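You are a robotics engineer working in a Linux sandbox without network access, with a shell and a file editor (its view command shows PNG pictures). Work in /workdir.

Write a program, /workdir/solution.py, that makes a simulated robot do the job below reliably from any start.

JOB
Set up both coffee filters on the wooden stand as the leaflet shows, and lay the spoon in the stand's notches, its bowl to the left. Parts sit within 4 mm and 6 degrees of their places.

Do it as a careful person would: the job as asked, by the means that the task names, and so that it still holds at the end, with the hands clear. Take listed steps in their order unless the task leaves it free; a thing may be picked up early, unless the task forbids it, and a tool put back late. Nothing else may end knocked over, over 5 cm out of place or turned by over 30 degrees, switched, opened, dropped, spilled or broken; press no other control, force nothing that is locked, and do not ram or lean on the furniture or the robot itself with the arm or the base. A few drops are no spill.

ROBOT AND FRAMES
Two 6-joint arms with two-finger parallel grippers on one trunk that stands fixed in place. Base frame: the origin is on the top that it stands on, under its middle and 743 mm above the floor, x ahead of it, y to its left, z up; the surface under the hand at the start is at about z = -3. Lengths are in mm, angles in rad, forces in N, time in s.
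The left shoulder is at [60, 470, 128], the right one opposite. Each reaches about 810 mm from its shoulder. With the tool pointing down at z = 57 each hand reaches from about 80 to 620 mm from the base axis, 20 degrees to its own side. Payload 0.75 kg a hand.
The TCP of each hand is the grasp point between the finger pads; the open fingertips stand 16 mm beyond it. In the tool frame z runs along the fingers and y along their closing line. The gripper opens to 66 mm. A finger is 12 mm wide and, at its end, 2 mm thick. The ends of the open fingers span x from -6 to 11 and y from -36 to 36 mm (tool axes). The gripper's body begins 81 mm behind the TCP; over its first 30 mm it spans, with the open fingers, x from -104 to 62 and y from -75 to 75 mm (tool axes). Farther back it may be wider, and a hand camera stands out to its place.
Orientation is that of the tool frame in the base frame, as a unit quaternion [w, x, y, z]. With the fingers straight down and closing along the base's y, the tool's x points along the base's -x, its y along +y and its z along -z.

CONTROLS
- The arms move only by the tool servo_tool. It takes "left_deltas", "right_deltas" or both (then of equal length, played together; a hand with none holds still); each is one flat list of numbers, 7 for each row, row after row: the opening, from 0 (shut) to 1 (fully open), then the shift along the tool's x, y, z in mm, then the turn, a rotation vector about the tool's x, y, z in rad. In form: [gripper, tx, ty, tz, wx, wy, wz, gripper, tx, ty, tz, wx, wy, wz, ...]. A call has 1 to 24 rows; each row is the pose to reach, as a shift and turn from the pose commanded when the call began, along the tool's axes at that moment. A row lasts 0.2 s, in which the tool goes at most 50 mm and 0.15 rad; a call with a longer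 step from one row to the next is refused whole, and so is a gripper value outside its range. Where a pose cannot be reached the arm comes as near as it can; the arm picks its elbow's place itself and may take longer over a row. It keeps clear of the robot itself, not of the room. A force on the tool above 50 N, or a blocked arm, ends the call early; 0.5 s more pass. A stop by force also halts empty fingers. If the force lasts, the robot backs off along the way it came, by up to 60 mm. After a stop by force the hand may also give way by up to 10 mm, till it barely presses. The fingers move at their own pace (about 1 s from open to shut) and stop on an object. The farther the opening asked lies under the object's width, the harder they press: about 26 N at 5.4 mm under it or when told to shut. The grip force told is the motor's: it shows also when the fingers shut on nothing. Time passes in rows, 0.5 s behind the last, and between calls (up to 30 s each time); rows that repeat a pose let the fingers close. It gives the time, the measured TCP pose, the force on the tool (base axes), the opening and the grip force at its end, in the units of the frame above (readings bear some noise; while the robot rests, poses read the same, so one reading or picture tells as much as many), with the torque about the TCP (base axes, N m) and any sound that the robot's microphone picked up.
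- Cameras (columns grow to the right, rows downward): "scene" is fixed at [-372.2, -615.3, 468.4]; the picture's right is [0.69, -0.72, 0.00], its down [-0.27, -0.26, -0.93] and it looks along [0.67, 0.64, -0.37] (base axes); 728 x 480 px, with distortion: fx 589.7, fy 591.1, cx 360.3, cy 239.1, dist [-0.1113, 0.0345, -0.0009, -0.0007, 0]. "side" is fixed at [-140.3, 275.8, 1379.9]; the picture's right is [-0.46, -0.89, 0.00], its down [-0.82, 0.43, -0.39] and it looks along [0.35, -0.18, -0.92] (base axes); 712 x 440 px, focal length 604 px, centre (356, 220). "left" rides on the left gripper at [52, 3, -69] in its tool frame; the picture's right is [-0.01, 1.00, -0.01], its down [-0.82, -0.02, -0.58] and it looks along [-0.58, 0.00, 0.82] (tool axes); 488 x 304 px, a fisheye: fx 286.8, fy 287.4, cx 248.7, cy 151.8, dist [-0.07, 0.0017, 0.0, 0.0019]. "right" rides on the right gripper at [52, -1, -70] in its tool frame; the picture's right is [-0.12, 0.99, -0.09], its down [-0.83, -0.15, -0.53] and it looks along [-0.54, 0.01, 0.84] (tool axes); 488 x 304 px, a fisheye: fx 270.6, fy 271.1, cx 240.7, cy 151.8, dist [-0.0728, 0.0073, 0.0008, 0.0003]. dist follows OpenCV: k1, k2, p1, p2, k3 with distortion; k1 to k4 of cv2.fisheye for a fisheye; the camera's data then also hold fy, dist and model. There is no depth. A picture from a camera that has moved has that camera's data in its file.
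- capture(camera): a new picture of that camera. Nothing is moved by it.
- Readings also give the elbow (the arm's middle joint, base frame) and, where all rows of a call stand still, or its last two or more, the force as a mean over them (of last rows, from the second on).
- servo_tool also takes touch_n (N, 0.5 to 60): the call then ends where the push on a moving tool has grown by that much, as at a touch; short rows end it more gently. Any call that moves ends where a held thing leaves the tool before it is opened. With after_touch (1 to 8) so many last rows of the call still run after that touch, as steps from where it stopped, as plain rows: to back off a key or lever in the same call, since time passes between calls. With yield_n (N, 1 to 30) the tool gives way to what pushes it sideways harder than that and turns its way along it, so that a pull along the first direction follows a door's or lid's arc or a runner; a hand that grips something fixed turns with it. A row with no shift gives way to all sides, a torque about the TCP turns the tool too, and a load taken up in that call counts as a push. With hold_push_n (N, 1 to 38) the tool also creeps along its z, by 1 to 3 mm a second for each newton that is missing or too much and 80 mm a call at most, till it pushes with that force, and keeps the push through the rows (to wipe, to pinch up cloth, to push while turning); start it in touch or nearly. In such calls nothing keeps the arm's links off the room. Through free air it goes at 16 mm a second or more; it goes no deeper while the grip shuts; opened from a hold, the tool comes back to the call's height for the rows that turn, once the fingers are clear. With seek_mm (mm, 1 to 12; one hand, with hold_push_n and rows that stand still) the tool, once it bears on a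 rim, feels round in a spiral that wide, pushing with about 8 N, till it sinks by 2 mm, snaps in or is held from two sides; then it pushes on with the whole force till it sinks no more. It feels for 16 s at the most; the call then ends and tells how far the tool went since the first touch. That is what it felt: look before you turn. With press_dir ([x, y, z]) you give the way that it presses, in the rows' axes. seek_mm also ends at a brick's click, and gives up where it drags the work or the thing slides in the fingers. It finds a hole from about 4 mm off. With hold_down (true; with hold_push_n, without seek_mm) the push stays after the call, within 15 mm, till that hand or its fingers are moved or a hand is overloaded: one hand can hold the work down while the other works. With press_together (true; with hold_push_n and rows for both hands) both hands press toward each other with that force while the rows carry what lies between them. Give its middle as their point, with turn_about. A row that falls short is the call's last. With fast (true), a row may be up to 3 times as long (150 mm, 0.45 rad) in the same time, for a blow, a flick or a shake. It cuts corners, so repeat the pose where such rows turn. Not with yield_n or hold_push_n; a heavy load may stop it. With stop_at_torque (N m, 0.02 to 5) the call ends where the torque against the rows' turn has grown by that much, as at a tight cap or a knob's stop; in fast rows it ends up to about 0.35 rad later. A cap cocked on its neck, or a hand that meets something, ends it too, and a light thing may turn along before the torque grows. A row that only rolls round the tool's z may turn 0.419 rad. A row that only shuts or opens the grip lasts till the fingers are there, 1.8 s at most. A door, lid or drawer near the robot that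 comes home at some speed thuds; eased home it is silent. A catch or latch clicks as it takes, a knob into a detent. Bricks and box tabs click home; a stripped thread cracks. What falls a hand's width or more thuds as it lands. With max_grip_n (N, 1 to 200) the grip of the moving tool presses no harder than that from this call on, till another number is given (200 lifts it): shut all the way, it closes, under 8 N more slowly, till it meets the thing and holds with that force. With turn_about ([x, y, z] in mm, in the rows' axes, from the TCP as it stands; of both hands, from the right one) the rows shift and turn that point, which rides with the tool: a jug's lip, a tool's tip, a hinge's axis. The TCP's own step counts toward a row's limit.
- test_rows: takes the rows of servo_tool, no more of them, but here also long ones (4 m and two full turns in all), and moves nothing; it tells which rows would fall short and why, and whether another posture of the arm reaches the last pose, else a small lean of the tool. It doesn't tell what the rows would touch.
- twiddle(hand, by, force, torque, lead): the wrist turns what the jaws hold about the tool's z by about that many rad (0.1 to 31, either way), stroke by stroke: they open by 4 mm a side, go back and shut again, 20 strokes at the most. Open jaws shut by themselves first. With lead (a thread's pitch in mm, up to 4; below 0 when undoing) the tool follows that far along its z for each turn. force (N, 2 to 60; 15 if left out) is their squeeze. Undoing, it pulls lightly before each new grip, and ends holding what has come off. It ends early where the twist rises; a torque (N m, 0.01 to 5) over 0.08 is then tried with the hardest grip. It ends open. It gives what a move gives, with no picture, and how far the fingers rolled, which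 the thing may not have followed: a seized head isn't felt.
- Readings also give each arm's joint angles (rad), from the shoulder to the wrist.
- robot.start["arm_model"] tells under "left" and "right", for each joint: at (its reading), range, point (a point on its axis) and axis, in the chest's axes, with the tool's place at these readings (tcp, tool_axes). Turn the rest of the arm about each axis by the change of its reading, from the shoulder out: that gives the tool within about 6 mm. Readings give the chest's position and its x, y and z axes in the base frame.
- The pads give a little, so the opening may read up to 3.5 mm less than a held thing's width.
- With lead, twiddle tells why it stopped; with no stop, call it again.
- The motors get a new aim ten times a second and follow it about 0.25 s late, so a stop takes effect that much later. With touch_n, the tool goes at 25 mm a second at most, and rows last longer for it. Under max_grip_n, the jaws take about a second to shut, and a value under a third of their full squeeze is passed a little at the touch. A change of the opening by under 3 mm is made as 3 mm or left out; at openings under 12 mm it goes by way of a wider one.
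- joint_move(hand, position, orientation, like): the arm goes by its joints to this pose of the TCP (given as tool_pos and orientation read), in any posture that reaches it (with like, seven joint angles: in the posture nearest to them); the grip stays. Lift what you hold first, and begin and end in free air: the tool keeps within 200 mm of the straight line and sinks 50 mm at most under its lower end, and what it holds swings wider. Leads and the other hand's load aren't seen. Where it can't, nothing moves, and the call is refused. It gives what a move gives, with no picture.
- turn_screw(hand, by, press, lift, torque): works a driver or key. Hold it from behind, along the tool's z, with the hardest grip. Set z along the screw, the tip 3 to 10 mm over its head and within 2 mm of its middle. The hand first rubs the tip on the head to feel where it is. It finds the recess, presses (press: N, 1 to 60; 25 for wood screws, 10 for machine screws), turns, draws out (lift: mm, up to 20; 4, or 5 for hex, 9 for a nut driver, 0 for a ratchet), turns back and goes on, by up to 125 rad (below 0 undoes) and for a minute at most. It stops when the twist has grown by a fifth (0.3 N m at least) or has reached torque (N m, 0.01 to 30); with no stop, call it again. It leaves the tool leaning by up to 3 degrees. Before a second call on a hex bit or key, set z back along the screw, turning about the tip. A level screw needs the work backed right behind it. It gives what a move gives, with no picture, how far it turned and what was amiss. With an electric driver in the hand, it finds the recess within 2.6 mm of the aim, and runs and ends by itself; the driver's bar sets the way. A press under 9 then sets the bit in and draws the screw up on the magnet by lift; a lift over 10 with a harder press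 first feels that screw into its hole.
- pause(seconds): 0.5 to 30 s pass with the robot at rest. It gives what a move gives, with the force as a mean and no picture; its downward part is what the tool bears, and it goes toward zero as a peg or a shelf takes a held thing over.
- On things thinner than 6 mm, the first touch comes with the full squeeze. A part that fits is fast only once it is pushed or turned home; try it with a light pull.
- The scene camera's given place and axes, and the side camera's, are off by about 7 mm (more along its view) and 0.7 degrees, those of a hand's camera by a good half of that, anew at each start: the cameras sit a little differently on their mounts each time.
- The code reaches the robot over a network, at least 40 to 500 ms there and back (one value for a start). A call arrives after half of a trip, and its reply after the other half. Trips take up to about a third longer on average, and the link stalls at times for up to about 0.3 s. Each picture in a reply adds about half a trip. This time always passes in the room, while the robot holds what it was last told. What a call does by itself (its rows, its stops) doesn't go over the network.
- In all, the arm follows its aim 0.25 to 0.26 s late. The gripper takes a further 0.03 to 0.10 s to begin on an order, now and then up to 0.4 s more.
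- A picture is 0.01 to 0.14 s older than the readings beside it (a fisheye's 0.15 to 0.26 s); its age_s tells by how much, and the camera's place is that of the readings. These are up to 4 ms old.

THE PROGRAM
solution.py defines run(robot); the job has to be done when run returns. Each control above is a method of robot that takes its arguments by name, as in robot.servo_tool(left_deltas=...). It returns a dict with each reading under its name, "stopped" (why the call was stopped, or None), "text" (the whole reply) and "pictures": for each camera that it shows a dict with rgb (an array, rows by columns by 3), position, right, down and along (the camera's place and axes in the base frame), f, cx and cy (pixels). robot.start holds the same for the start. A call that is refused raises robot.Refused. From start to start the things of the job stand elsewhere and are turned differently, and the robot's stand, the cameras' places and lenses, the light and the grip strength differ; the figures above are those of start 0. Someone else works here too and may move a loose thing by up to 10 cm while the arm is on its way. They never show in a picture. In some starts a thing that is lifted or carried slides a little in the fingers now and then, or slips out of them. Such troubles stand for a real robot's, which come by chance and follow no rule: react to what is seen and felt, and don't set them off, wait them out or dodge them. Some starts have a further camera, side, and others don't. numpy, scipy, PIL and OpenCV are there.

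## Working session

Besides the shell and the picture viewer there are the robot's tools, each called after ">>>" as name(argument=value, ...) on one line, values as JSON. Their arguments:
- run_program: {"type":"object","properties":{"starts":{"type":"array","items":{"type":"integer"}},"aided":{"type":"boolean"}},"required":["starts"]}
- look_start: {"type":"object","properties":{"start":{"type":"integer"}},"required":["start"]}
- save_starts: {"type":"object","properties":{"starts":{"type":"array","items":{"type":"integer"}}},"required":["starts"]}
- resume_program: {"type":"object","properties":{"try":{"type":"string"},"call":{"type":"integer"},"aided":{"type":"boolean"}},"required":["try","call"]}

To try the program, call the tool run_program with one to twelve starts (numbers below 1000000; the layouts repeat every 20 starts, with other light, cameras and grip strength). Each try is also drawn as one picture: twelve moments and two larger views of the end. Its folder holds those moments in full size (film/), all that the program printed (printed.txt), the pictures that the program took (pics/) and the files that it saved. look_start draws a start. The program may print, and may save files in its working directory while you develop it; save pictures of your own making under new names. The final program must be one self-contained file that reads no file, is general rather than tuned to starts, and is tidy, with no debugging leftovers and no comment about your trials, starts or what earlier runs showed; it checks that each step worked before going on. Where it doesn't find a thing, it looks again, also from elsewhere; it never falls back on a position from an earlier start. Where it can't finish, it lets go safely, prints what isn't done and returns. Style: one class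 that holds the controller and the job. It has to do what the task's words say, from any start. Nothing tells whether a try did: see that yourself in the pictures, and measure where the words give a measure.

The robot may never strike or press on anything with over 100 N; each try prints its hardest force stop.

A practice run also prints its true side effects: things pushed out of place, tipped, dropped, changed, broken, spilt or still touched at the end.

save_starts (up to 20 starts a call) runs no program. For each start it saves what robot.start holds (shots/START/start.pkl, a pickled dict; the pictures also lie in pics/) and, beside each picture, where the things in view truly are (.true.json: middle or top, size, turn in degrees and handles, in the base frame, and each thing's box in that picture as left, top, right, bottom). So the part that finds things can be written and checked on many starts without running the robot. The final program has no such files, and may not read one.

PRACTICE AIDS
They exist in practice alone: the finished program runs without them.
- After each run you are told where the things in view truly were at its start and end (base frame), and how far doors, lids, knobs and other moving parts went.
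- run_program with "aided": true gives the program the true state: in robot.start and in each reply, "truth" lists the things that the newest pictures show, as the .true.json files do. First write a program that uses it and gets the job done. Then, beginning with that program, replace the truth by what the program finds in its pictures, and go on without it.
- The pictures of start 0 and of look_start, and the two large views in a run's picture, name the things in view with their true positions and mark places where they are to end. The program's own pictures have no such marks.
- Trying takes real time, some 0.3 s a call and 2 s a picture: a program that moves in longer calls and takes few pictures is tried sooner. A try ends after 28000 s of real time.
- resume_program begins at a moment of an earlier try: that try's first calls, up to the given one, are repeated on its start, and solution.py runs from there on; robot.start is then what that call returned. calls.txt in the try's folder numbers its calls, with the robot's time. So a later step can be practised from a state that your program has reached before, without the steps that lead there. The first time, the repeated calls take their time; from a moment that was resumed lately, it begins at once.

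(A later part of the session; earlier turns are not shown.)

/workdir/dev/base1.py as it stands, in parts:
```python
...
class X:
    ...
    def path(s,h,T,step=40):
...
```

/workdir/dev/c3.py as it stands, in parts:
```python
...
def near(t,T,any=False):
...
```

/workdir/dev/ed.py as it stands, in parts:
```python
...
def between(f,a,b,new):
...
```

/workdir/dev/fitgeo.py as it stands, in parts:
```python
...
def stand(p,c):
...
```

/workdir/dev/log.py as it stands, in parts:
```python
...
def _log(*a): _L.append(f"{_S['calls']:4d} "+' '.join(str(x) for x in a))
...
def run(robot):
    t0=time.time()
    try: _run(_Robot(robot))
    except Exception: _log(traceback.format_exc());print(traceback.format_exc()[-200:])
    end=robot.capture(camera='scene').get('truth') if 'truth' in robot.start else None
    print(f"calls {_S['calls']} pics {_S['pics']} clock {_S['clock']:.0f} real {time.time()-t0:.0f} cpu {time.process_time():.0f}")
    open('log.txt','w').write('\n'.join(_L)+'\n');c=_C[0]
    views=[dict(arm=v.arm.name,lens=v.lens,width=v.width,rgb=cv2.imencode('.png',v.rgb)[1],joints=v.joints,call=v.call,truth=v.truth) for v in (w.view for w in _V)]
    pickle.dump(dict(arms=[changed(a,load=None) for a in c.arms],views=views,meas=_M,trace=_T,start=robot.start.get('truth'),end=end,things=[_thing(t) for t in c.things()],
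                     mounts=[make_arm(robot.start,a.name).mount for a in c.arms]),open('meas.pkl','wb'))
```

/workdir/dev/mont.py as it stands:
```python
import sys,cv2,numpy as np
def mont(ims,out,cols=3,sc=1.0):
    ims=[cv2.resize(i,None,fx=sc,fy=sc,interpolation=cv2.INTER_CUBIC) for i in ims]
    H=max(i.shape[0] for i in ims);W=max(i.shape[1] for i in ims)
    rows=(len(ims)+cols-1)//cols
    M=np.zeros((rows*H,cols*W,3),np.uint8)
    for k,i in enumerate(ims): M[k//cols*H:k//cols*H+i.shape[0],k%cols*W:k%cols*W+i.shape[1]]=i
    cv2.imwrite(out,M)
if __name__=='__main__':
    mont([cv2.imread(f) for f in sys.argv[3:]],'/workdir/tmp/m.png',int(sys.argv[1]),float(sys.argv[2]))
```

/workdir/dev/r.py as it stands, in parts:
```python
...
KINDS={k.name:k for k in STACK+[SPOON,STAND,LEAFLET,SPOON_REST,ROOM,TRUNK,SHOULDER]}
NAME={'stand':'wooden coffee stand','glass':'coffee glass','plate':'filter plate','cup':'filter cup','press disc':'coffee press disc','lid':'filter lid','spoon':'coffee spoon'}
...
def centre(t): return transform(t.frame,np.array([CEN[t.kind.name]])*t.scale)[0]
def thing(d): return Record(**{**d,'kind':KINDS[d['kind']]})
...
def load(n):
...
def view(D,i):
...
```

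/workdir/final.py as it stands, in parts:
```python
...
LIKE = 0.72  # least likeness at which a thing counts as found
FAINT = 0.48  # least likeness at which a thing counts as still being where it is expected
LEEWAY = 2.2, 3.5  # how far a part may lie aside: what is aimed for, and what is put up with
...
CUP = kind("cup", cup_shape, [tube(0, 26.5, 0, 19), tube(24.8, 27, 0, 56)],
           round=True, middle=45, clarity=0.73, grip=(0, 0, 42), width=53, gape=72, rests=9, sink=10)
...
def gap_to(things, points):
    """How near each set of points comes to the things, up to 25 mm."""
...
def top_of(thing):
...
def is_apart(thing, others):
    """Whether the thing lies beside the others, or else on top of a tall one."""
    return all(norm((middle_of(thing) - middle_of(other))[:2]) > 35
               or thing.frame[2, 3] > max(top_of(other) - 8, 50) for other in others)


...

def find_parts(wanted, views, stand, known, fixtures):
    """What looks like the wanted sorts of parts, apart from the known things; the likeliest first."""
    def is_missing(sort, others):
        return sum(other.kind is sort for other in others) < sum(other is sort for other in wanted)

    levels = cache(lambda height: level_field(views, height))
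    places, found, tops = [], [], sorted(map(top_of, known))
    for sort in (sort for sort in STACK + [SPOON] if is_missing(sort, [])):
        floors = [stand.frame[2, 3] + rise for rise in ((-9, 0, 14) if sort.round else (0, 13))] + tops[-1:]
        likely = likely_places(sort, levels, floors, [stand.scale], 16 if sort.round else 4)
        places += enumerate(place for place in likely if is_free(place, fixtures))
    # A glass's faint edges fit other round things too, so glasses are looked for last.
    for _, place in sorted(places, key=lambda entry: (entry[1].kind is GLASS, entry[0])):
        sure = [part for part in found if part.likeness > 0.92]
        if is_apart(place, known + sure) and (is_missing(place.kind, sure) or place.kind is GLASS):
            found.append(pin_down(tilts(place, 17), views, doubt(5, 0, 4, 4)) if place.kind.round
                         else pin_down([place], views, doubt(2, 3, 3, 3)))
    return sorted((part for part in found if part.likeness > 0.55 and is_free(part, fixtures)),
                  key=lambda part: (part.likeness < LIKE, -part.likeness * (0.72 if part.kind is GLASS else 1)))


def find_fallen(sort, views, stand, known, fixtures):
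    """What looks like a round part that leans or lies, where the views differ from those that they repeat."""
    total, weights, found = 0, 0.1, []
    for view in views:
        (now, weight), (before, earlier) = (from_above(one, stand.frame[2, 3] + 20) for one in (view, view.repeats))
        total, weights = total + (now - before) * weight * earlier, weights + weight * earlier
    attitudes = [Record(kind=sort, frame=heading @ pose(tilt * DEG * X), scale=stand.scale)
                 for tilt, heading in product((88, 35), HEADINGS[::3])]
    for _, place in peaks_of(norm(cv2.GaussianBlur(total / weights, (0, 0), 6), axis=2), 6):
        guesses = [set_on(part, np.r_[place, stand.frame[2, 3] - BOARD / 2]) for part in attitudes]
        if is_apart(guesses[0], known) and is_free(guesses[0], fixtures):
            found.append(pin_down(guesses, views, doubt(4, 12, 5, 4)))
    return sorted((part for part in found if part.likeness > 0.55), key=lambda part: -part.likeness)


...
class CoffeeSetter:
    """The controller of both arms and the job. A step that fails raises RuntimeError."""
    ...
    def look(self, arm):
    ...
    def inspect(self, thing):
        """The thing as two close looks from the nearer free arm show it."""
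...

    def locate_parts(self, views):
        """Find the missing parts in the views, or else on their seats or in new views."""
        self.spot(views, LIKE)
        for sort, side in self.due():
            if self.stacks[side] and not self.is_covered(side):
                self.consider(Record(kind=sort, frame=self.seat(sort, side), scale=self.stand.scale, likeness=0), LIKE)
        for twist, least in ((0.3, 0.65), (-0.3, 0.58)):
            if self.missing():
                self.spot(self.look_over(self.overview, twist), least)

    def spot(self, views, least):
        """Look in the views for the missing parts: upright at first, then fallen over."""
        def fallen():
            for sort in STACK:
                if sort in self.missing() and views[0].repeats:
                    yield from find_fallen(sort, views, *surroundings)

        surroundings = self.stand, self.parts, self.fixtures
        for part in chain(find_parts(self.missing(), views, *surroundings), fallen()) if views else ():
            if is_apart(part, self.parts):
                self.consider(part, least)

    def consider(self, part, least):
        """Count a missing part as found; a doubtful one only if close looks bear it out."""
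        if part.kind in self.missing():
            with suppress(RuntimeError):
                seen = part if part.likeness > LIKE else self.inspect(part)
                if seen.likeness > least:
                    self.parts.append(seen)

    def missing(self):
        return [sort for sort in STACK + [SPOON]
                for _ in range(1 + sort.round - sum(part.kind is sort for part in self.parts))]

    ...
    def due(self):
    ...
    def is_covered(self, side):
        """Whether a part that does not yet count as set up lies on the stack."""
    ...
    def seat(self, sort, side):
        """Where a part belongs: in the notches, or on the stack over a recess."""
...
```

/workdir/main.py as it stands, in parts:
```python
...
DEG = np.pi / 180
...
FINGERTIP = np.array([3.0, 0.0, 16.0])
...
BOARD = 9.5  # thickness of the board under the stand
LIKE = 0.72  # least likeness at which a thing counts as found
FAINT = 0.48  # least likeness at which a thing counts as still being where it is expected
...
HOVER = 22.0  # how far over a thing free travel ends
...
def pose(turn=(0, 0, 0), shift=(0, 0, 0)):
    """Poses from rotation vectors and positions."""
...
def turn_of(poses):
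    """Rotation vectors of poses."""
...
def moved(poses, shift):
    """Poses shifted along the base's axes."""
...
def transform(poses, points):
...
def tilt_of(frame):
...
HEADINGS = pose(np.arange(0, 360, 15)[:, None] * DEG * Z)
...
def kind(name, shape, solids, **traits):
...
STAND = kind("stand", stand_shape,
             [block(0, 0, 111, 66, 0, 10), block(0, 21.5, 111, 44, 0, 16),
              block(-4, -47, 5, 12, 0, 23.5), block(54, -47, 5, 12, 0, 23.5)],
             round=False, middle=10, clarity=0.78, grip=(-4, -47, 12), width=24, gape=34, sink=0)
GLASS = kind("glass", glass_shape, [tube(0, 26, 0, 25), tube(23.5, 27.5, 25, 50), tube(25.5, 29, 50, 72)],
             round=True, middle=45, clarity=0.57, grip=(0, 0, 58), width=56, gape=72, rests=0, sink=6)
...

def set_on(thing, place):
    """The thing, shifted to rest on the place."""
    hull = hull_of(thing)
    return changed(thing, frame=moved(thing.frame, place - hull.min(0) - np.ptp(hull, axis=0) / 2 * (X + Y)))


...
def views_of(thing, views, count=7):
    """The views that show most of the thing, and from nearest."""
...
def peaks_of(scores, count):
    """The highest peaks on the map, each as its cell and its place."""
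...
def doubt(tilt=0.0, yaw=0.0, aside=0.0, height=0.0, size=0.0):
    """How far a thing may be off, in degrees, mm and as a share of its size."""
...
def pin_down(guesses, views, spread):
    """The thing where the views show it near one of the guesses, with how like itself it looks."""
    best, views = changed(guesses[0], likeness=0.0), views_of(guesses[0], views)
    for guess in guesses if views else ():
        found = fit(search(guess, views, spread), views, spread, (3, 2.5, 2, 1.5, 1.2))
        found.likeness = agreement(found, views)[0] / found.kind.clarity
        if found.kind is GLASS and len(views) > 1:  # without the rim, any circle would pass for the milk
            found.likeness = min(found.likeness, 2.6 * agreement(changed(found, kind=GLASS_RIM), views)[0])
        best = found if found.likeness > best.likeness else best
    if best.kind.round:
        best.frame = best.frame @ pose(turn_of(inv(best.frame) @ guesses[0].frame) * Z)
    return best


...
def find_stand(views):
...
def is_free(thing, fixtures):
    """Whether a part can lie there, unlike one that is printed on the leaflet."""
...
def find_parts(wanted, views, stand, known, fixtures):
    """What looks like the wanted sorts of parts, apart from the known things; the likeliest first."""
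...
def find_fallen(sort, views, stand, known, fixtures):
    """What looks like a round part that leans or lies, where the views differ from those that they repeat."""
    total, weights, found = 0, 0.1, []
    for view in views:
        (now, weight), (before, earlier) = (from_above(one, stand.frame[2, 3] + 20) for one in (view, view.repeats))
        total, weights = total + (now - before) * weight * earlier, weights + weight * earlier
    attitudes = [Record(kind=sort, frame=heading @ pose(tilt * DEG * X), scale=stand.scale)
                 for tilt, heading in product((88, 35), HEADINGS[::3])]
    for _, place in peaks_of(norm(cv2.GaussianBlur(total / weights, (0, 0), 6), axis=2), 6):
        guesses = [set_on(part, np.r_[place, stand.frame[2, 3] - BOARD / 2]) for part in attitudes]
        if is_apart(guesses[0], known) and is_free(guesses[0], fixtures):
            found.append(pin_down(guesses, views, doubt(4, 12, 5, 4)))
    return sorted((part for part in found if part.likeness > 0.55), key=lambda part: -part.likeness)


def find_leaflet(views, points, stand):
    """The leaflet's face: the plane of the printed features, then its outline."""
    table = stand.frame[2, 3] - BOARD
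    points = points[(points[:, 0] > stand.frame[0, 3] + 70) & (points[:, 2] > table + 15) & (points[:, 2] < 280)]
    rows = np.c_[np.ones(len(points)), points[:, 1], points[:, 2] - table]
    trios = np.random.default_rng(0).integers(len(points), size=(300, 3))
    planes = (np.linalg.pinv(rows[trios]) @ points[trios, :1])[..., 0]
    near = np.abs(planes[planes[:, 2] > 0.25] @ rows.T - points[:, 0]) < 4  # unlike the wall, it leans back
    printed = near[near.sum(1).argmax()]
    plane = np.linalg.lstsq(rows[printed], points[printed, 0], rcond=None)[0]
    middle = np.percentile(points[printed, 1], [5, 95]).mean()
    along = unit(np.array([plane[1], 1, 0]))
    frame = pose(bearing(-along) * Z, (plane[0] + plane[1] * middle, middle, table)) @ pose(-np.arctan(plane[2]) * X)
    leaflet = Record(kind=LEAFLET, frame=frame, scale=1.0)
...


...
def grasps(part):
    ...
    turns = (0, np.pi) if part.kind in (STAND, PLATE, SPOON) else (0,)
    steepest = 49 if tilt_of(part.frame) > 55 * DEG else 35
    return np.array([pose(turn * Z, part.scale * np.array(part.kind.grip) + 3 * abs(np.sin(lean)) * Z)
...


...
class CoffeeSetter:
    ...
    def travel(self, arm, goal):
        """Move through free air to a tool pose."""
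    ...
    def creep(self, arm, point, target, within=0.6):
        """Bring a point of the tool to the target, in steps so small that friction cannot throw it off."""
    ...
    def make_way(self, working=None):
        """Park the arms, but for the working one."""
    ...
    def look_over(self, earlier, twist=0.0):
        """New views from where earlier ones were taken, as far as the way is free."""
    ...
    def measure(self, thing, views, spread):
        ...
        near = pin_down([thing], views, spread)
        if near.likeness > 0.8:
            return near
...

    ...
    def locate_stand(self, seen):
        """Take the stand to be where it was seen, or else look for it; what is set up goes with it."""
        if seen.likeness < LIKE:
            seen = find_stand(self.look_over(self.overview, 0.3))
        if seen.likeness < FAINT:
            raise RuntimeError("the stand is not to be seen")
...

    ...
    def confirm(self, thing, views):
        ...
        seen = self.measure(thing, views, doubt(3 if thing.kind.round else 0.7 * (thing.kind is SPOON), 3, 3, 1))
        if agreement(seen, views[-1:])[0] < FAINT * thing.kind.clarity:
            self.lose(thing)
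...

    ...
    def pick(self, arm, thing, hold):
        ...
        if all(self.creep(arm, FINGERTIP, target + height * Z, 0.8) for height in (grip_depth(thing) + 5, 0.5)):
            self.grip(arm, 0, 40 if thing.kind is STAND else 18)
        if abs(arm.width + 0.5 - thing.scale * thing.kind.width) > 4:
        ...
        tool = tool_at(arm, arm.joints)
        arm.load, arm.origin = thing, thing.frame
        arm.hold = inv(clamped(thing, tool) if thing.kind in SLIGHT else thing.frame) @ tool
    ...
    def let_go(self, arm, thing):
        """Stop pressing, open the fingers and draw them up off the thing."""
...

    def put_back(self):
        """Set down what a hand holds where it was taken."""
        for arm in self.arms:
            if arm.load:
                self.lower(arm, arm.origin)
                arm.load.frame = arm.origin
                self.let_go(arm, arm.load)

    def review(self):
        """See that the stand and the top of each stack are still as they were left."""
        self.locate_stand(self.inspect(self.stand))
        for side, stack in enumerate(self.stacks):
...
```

View /workdir/tmp/m.png

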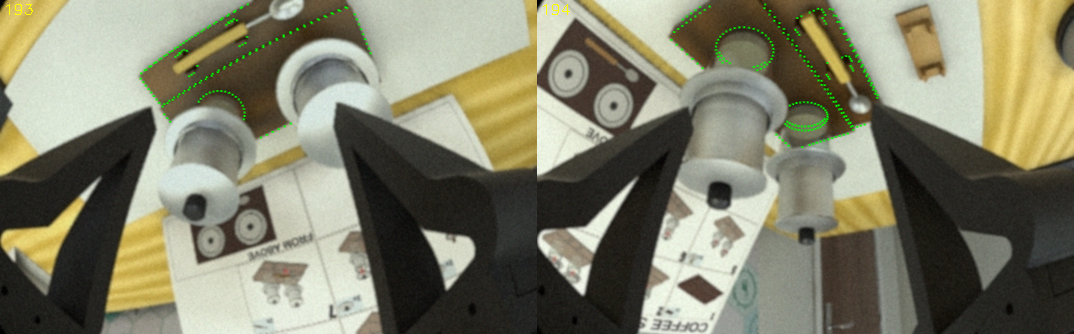

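```bash
cd /workdir && grep -h -A2 "PICK stand" runs/02[679]*/log.txt runs/03*/log.txt | grep meas | sed 's/.*like //;s/ d.*//' | tr '\n' ' '; echo; grep -h -A1 "SURVEY" runs/02[679]*/log.txt runs/03*/log.txt | grep meas | sed 's/.*like //;s/ d.*//' | sort -n | head -8| tr '\n' ' '; grep -h "SURVEY" runs/02[679]*/log.txt runs/03*/log.txt | sed 's/.*like //;s/ .*//' | sort -n | head -5| tr '\n' ' '
python3 - <<'E'
import sys; sys.path.insert(0,'dev'); from ed import *
sub(C,'''        if seen.likeness < LIKE:
            seen = find_stand(self.look_over(self.overview, 0.3))
''','''        if seen.likeness < (LIKE if any(self.stacks) else PLAIN):
            seen = max(seen, find_stand(self.look_over(self.overview, 0.3)), key=lambda stand: stand.likeness)
''')
sub(H,"LIKE = 0.72 ","PLAIN = 0.8  # likeness beyond which no better match is looked for\nLIKE = 0.72 ")
sub(C,"if near.likeness > 0.8:","if near.likeness > PLAIN:")
sub(C,"< FAINT * thing.kind.clarity:","< (PLAIN if thing.kind is STAND else FAINT) * thing.kind.clarity:")
sub(C,"arm.load, arm.origin = thing, thing.frame","arm.load, arm.origin = thing, tool")
between(C,"    def put_back(","    def review(",'''    def put_back(self):
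        """Set down what a hand holds where it was taken; that grasp has not worked."""
        for arm in (arm for arm in self.arms if arm.load):
            arm.misses.append(arm.origin)
            self.make_way(arm)
            self.travel(arm, moved(arm.origin, (arm.load.kind.sink + HOVER) * Z))
            self.creep(arm, FINGERTIP, transform(arm.origin, FINGERTIP[None])[0])
            arm.load.frame = arm.origin @ inv(arm.hold)
            self.let_go(arm, arm.load)

''')
sub(N,'''        if found.kind is GLASS and len(views) > 1:  # without the rim, any circle would pass for the milk
''','''        if found.kind is GLASS and len(views) > 1 and not is_lying(found):  # any circle passes for the milk
''')
sub(F,"def set_on(","def is_lying(thing):\n    return tilt_of(thing.frame) > 55 * DEG\n\n\ndef set_on(")
sub(P,"49 if tilt_of(part.frame) > 55 * DEG else 35","49 if is_lying(part) else 35")
sub(C,"40 if thing.kind is STAND else 18","40 if thing.kind is STAND or is_lying(thing) else 18")
E
sed -i 's/arms=\[changed(a,load=None) for a in c.arms\]/arms=[(setattr(a,"load",None),a)[1] for a in c.arms]/' dev/log.py
./mk dev/drop.py dev/log.py; cd dev; cat > t3.py <<'E'
from r import *
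for n in sys.argv[1:]:
  D=load(n);st=next(t for t in D.things if t.kind is STAND);fx=[t for t in D.things if t.kind.name in('trunk','shoulder','leaflet','table and wall')]
  S=next(t for t in D.end if 'stand' in t['name']);off=centre(st)-S['centre'];O=[view(D,i) for i in range(32)]
  for m in D.meas:
    i=m['views'][-1]
    if not(m['held'] and D.views[i]['width']<.5 and m['seen']['likeness']<.48) or m['prior']['kind']=='spoon': continue
    K=KINDS[m['prior']['kind']];known=[thing(t) for t in m['others'] if t['kind']!='stand'];V=[view(D,j) for j in range(i+1,i+6)]
    for v in V: v.repeats=min(O,key=lambda o:norm((o.tool-v.tool)[:3,3])+30*norm(turn_of(o.tool@inv(v.tool))))
    T={(*t['centre'],t['tilt']) for v in V[2:] for t in v.truth if t['name']==NAME[K.name] and all(norm(centre(k)-off-t['centre'])>15 for k in known)}
    f=lambda P:[f"{p.likeness:.2f}/t{tilt_of(p.frame)/DEG:.0f}"+'!'*all(norm(centre(p)-off-t[:3])>15 or abs(tilt_of(p.frame)/DEG-t[3])>20 for t in T) for p in P]
    print(n,K.name,[t[3] for t in T],f(find_parts([K],V,st,known,fx)),f(find_fallen(K,V,st,known,fx)),flush=True)
E
echo; (python3 t3.py 31_60 31_61 31_62 31_63 29_44 > /tmp/f1.txt 2>&1 & python3 t3.py 31_64 31_65 31_67 31_68 31_69 > /tmp/f2.txt 2>&1; wait; cat /tmp/f1.txt /tmp/f2.txt)
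```

```text
1.08 1.08 1.01 1.06 1.02 0.60 1.09 1.11 1.05 1.05 0.97 0.97 1.05 0.83 1.10 1.12 
0.99 1.00 1.01 1.01 1.03 1.04 1.04 1.04 0.94 0.94 0.96 0.97 0.97 
31_60 plate [0] ['0.99/t3'] ['1.11/t47!', '0.84/t78!', '0.63/t78!']
31_60 cup [0] ['0.91/t0', '0.64/t21!'] ['0.78/t24!', '0.55/t85!']
31_61 glass [87] ['0.61/t22!', '0.57/t11!'] ['0.57/t75']
31_61 cup [0] ['0.94/t4'] ['0.78/t28!']
29_44 glass [87] ['0.59/t22!'] ['0.74/t87', '0.57/t80!']
31_64 glass [87] ['0.66/t4!'] ['0.79/t98!', '0.56/t98!']
31_65 glass [87] [] ['0.71/t101!', '0.71/t69', '0.64/t44!']
31_65 plate [0] ['0.93/t6'] ['0.78/t23!', '0.67/t25!']
31_65 lid [0] ['0.87/t4!', '0.72/t1'] []
31_67 plate [180] ['0.74/t1!'] []
31_68 glass [87] ['1.00/t4!', '0.56/t15!'] ['0.81/t37!']
31_69 glass [87] ['0.68/t11!'] ['0.57/t84!']
31_69 cup [0] ['0.98/t2'] ['0.89/t25!']
```

```bash
cd /workdir/dev; python3 - <<'E'
s=open('t3.py').read()
s=s.replace("    print(n,K.name","""    if max(t[3] for t in T)!=87: continue
    pk=[];main.peaks_of=lambda s,c,o=peaks_of:(pk.extend(o(s,c)),o(s,c))[1];t=np.array(max(T,key=lambda t:t[3])[:3])+off
    R=f(find_fallen(K,V,st,known,fx));print(n,t,[int(norm(p-t[:2])) for _,p in pk],len(views_of(Record(kind=K,frame=pose(shift=t),scale=1),V)),R,flush=True);continue
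    print(n,K.name""")
open('t6.py','w').write(s)
E
cat > t6.sh <<'E'
(python3 t6.py 31_61 31_62 31_63 29_44 31_64 > /tmp/f1.txt 2>&1 & python3 t6.py 31_65 31_68 31_69 > /tmp/f2.txt 2>&1; wait; cat /tmp/f1.txt /tmp/f2.txt)
E
sed -i "s/ and m\['seen'\]\['likeness'\]<.48//" t6.py; bash t6.sh
```

```text
31_61 [ 310.2 -347.1   24.3] [19, 54, 242, 386, 114, 283] 5 ['0.57/t75']
31_63 [449.8 186.8  28.8] [12, 391, 387, 423, 318, 209] 5 ['0.71/t89!', '0.61/t87!', '0.56/t73!']
29_44 [ 187.5 -255.    32.4] [10, 82, 92, 115, 197, 296] 5 ['0.74/t87', '0.57/t80!']
31_64 [ 234.4 -188.7   33.4] [14, 139, 218, 214, 307, 249] 5 ['0.79/t98!', '0.56/t98!']
31_65 [379.7 158.6  30.5] [10, 91, 344, 383, 227, 432] 4 ['0.71/t101!', '0.71/t69', '0.64/t44!']
31_68 [475.9 219.4  29.3] [35, 76, 101, 52, 83, 160] 5 ['0.81/t37!']
31_69 [430.7 227.4  30.3] [25, 340, 275, 297, 149, 351] 5 ['0.57/t84!']
```

```bash
cd /workdir; python3 - <<'E'
import sys; sys.path.insert(0,'dev'); from ed import *
between(N,"    attitudes = [Record(","def find_leaflet",'''    lying = [Record(kind=sort, frame=heading @ pose(88 * DEG * X), scale=stand.scale) for heading in HEADINGS]
    for _, place in peaks_of(norm(cv2.GaussianBlur(total / weights, (0, 0), 8), axis=2), 3):
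        guesses = [set_on(part, np.r_[place, stand.frame[2, 3] - BOARD / 2]) for part in lying]
        if is_free(guesses[0], fixtures):
            found.append(pin_down(guesses, views, doubt(2, 6, 12, 4)))
    return sorted((part for part in found if part.likeness > FAINT), key=lambda part: -part.likeness)


''')
sub(N,"What looks like a round part that leans or lies, where","What looks like such a part on its side, where")
E
./mk dev/drop.py dev/log.py; cd dev; time bash t6.sh
```

```text
31_61 [ 310.2 -347.1   24.3] [13, 58, 243] 5 ['0.76/t87', '0.62/t97!']
31_63 [449.8 186.8  28.8] [12, 394, 425] 5 ['0.56/t87']
29_44 [ 187.5 -255.    32.4] [7, 88, 91] 5 ['0.77/t86']
31_64 [ 234.4 -188.7   33.4] [13, 140, 214] 5 ['0.62/t87', '0.58/t85!', '0.50/t84!']
31_65 [379.7 158.6  30.5] [7, 93, 354] 4 ['0.67/t87']
31_68 [475.9 219.4  29.3] [34, 99, 78] 5 ['0.62/t87']
31_69 [430.7 227.4  30.3] [21, 333, 280] 5 ['0.71/t80!', '0.62/t89', '0.51/t89!']
real	0m29.662s
user	0m48.847s
sys	0m0.883s
```

```bash
cd /workdir; python3 - <<'E'
import sys; sys.path.insert(0,'dev'); from ed import *
sub(N,"def find_fallen(sort, views, stand, known, fixtures):","def find_lying(sort, views, stand, fixtures):")
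between(C,"    def locate_parts(","    def missing(",'''    def locate_parts(self, views):
        """Find the missing parts in the views, or else on their seats, on their sides or in new views."""
        for least, twist in ((LIKE, 0), (0.65, 0.3), (FAIR, -0.3)):
            if twist and self.missing():
                views = self.look_over(self.overview, twist)
            self.consider(find_parts(self.missing(), views, self.stand, self.parts, self.fixtures), least)
            for sort, side in self.due():
                if self.stacks[side] and not self.is_covered(side):
                    self.admit(Record(kind=sort, frame=self.seat(sort, side), scale=self.stand.scale), LIKE)
            for sort in (GLASS, CUP):
                if sort in self.missing() and any(view.repeats for view in views):
                    self.consider(find_lying(sort, views, self.stand, self.fixtures), FAIR)

    def consider(self, candidates, least):
        """Admit the candidates that lie apart; those that the survey shows clearly need no close look."""
        surveying = not self.parts
        for part in candidates:
            if part.kind in self.missing() and is_apart(part, self.parts):
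                if surveying and part.likeness > LIKE:
                    self.parts.append(part)
                else:
                    self.admit(part, least)

    def admit(self, part, least):
        """Count a missing part as found if close looks bear it out."""
        with suppress(RuntimeError):
            if part.kind in self.missing() and (seen := self.inspect(part)).likeness > least:
                self.parts.append(seen)

''')
sub(H,"FAINT = 0.48 ","FAIR = 0.58  # the same, if nothing better is to be seen\nFAINT = 0.48 ")
E
sed -i 's/find_fallen(K,V,st,known,fx)/find_lying(K,V,st,fx)/g' dev/t3.py dev/t6.py
./mk dev/drop.py dev/log.py; python3 -m pyflakes final.py 2>/dev/null | head; ./lg 31_65 900 1400 | grep "lid\|HOOK" | head -24
```

```text
1215 PICK lid right [176.7 -264.9 3.6] tilt 1 polar [60.3 239.2 34.7 -0.3 1.1 0.3]
1219 meas lid [232] like 0.90 d [-0.3 0.1 -0.] tilt 1.1>0.7
1222 meas lid [232, 233] like 0.99 d [0. 0. 0.2] tilt 0.7>0.4
1238 meas lid [234] like 0.95 d [-1.1 0.6 -0.3] tilt 0.2>0.3
1240 HOOK DROP lid [249.5 -174.8 176.2]
1245 meas lid [235] like 0.15 d [-2.8 -3.6 -4.3] tilt 0.4>4.8
1266 FAIL set_up the lid was not where it should be
1291 PICK lid right [104.1 -83.4 147.7] tilt 4 polar [83.8 393.3 178.6 6.2 -3.2 2.4]
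1295 meas lid [247] like 0.11 d [5.3 5.5 1.5] tilt 4.0>13.5
1327 meas lid [253, 254] like 0.98 d [-0.2 -0.1 -0.] tilt 0.5>0.2
1327 FAIL pick the lid was not where it should be
1352 PICK lid right [250.6 -175.1 3.5] tilt 0 polar [57.3 354. 34.6 17.7 0. -0.2]
1356 meas lid [261] like 0.97 d [-0.5 0.2 0.1] tilt 0.2>0.1
1359 meas lid [261, 262] like 1.00 d [0.1 -0.1 -0.2] tilt 0.1>0.2
1377 meas lid [263] like 0.80 d [-0.1 -0.1 -0.4] tilt 0.3>0.4
1381 meas lid [264] like 0.93 d [-0.1 -0. 0.3] tilt 0.5>1.1
1400 meas lid [265] like 0.91 d [-0.1 0. -0.] tilt 1.8>1.5
1400 LOWERED lid [0. 0.2 0.6] tilt 1.5
```

```bash
cd /workdir; python3 - <<'E'
import sys; sys.path.insert(0,'dev'); from ed import *
sub(N,"        places += enumerate(place for place in likely if is_free(place, fixtures))\n","        places += enumerate(place for place in likely if is_free(place, fixtures) and is_borne(place, known))\n")
sub(N,"def find_parts(",'''def is_borne(thing, others):
    """Whether the thing lies low or on one of the others, and not in mid-air."""
    return thing.frame[2, 3] < TALL or gap_to(others, thing.frame[None, :3, 3]) < 25


def find_parts(''')
sub(N,"max(top_of(other) - 8, 50)","max(top_of(other) - 8, TALL)")
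sub(H,"PLAIN = 0.8 ","TALL = 50.0  # a part above this height can only lie on another one\nPLAIN = 0.8 ")
E
./mk dev/drop.py dev/log.py; for n in 100 110 120; do awk -v n=$n 'length>n' final.py | wc -l; done; wc -l final.py; which black ruff yapf pyflakes flake8 autopep8
cat >> dev/drop.py <<'E'
_place=CoffeeSetter.place
def _pl(self,arm,seat):
    if not hasattr(_D,'back'): _D.back=[str(_D.rng.choice(['glass','plate','cup','press disc','lid','spoon']))]
    if arm.load.kind.name in _D.back: _D.back=[];_log('HOOK BACK',arm.load.kind.name);raise RuntimeError('hook')
    _place(self,arm,seat)
CoffeeSetter.place=_pl
E
./mk dev/drop.py dev/log.py; rm -rf tmp/src_032; cp -r src tmp/src_032; cd dev; python3 fl.py 30_43 "press disc" 112 117 | tail -1
```

```text
110
32
3
1537 final.py
2s [([390, 74, 166], 0, 0.94)]which: no black in (/usr/local/sbin:/usr/local/bin:/usr/sbin:/usr/bin:/sbin:/bin)
which: no ruff in (/usr/local/sbin:/usr/local/bin:/usr/sbin:/usr/bin:/sbin:/bin)
which: no yapf in (/usr/local/sbin:/usr/local/bin:/usr/sbin:/usr/bin:/sbin:/bin)
which: no pyflakes in (/usr/local/sbin:/usr/local/bin:/usr/sbin:/usr/bin:/sbin:/bin)
which: no flake8 in (/usr/local/sbin:/usr/local/bin:/usr/sbin:/usr/bin:/sbin:/bin)
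which: no autopep8 in (/usr/local/sbin:/usr/local/bin:/usr/sbin:/usr/bin:/sbin:/bin)
```

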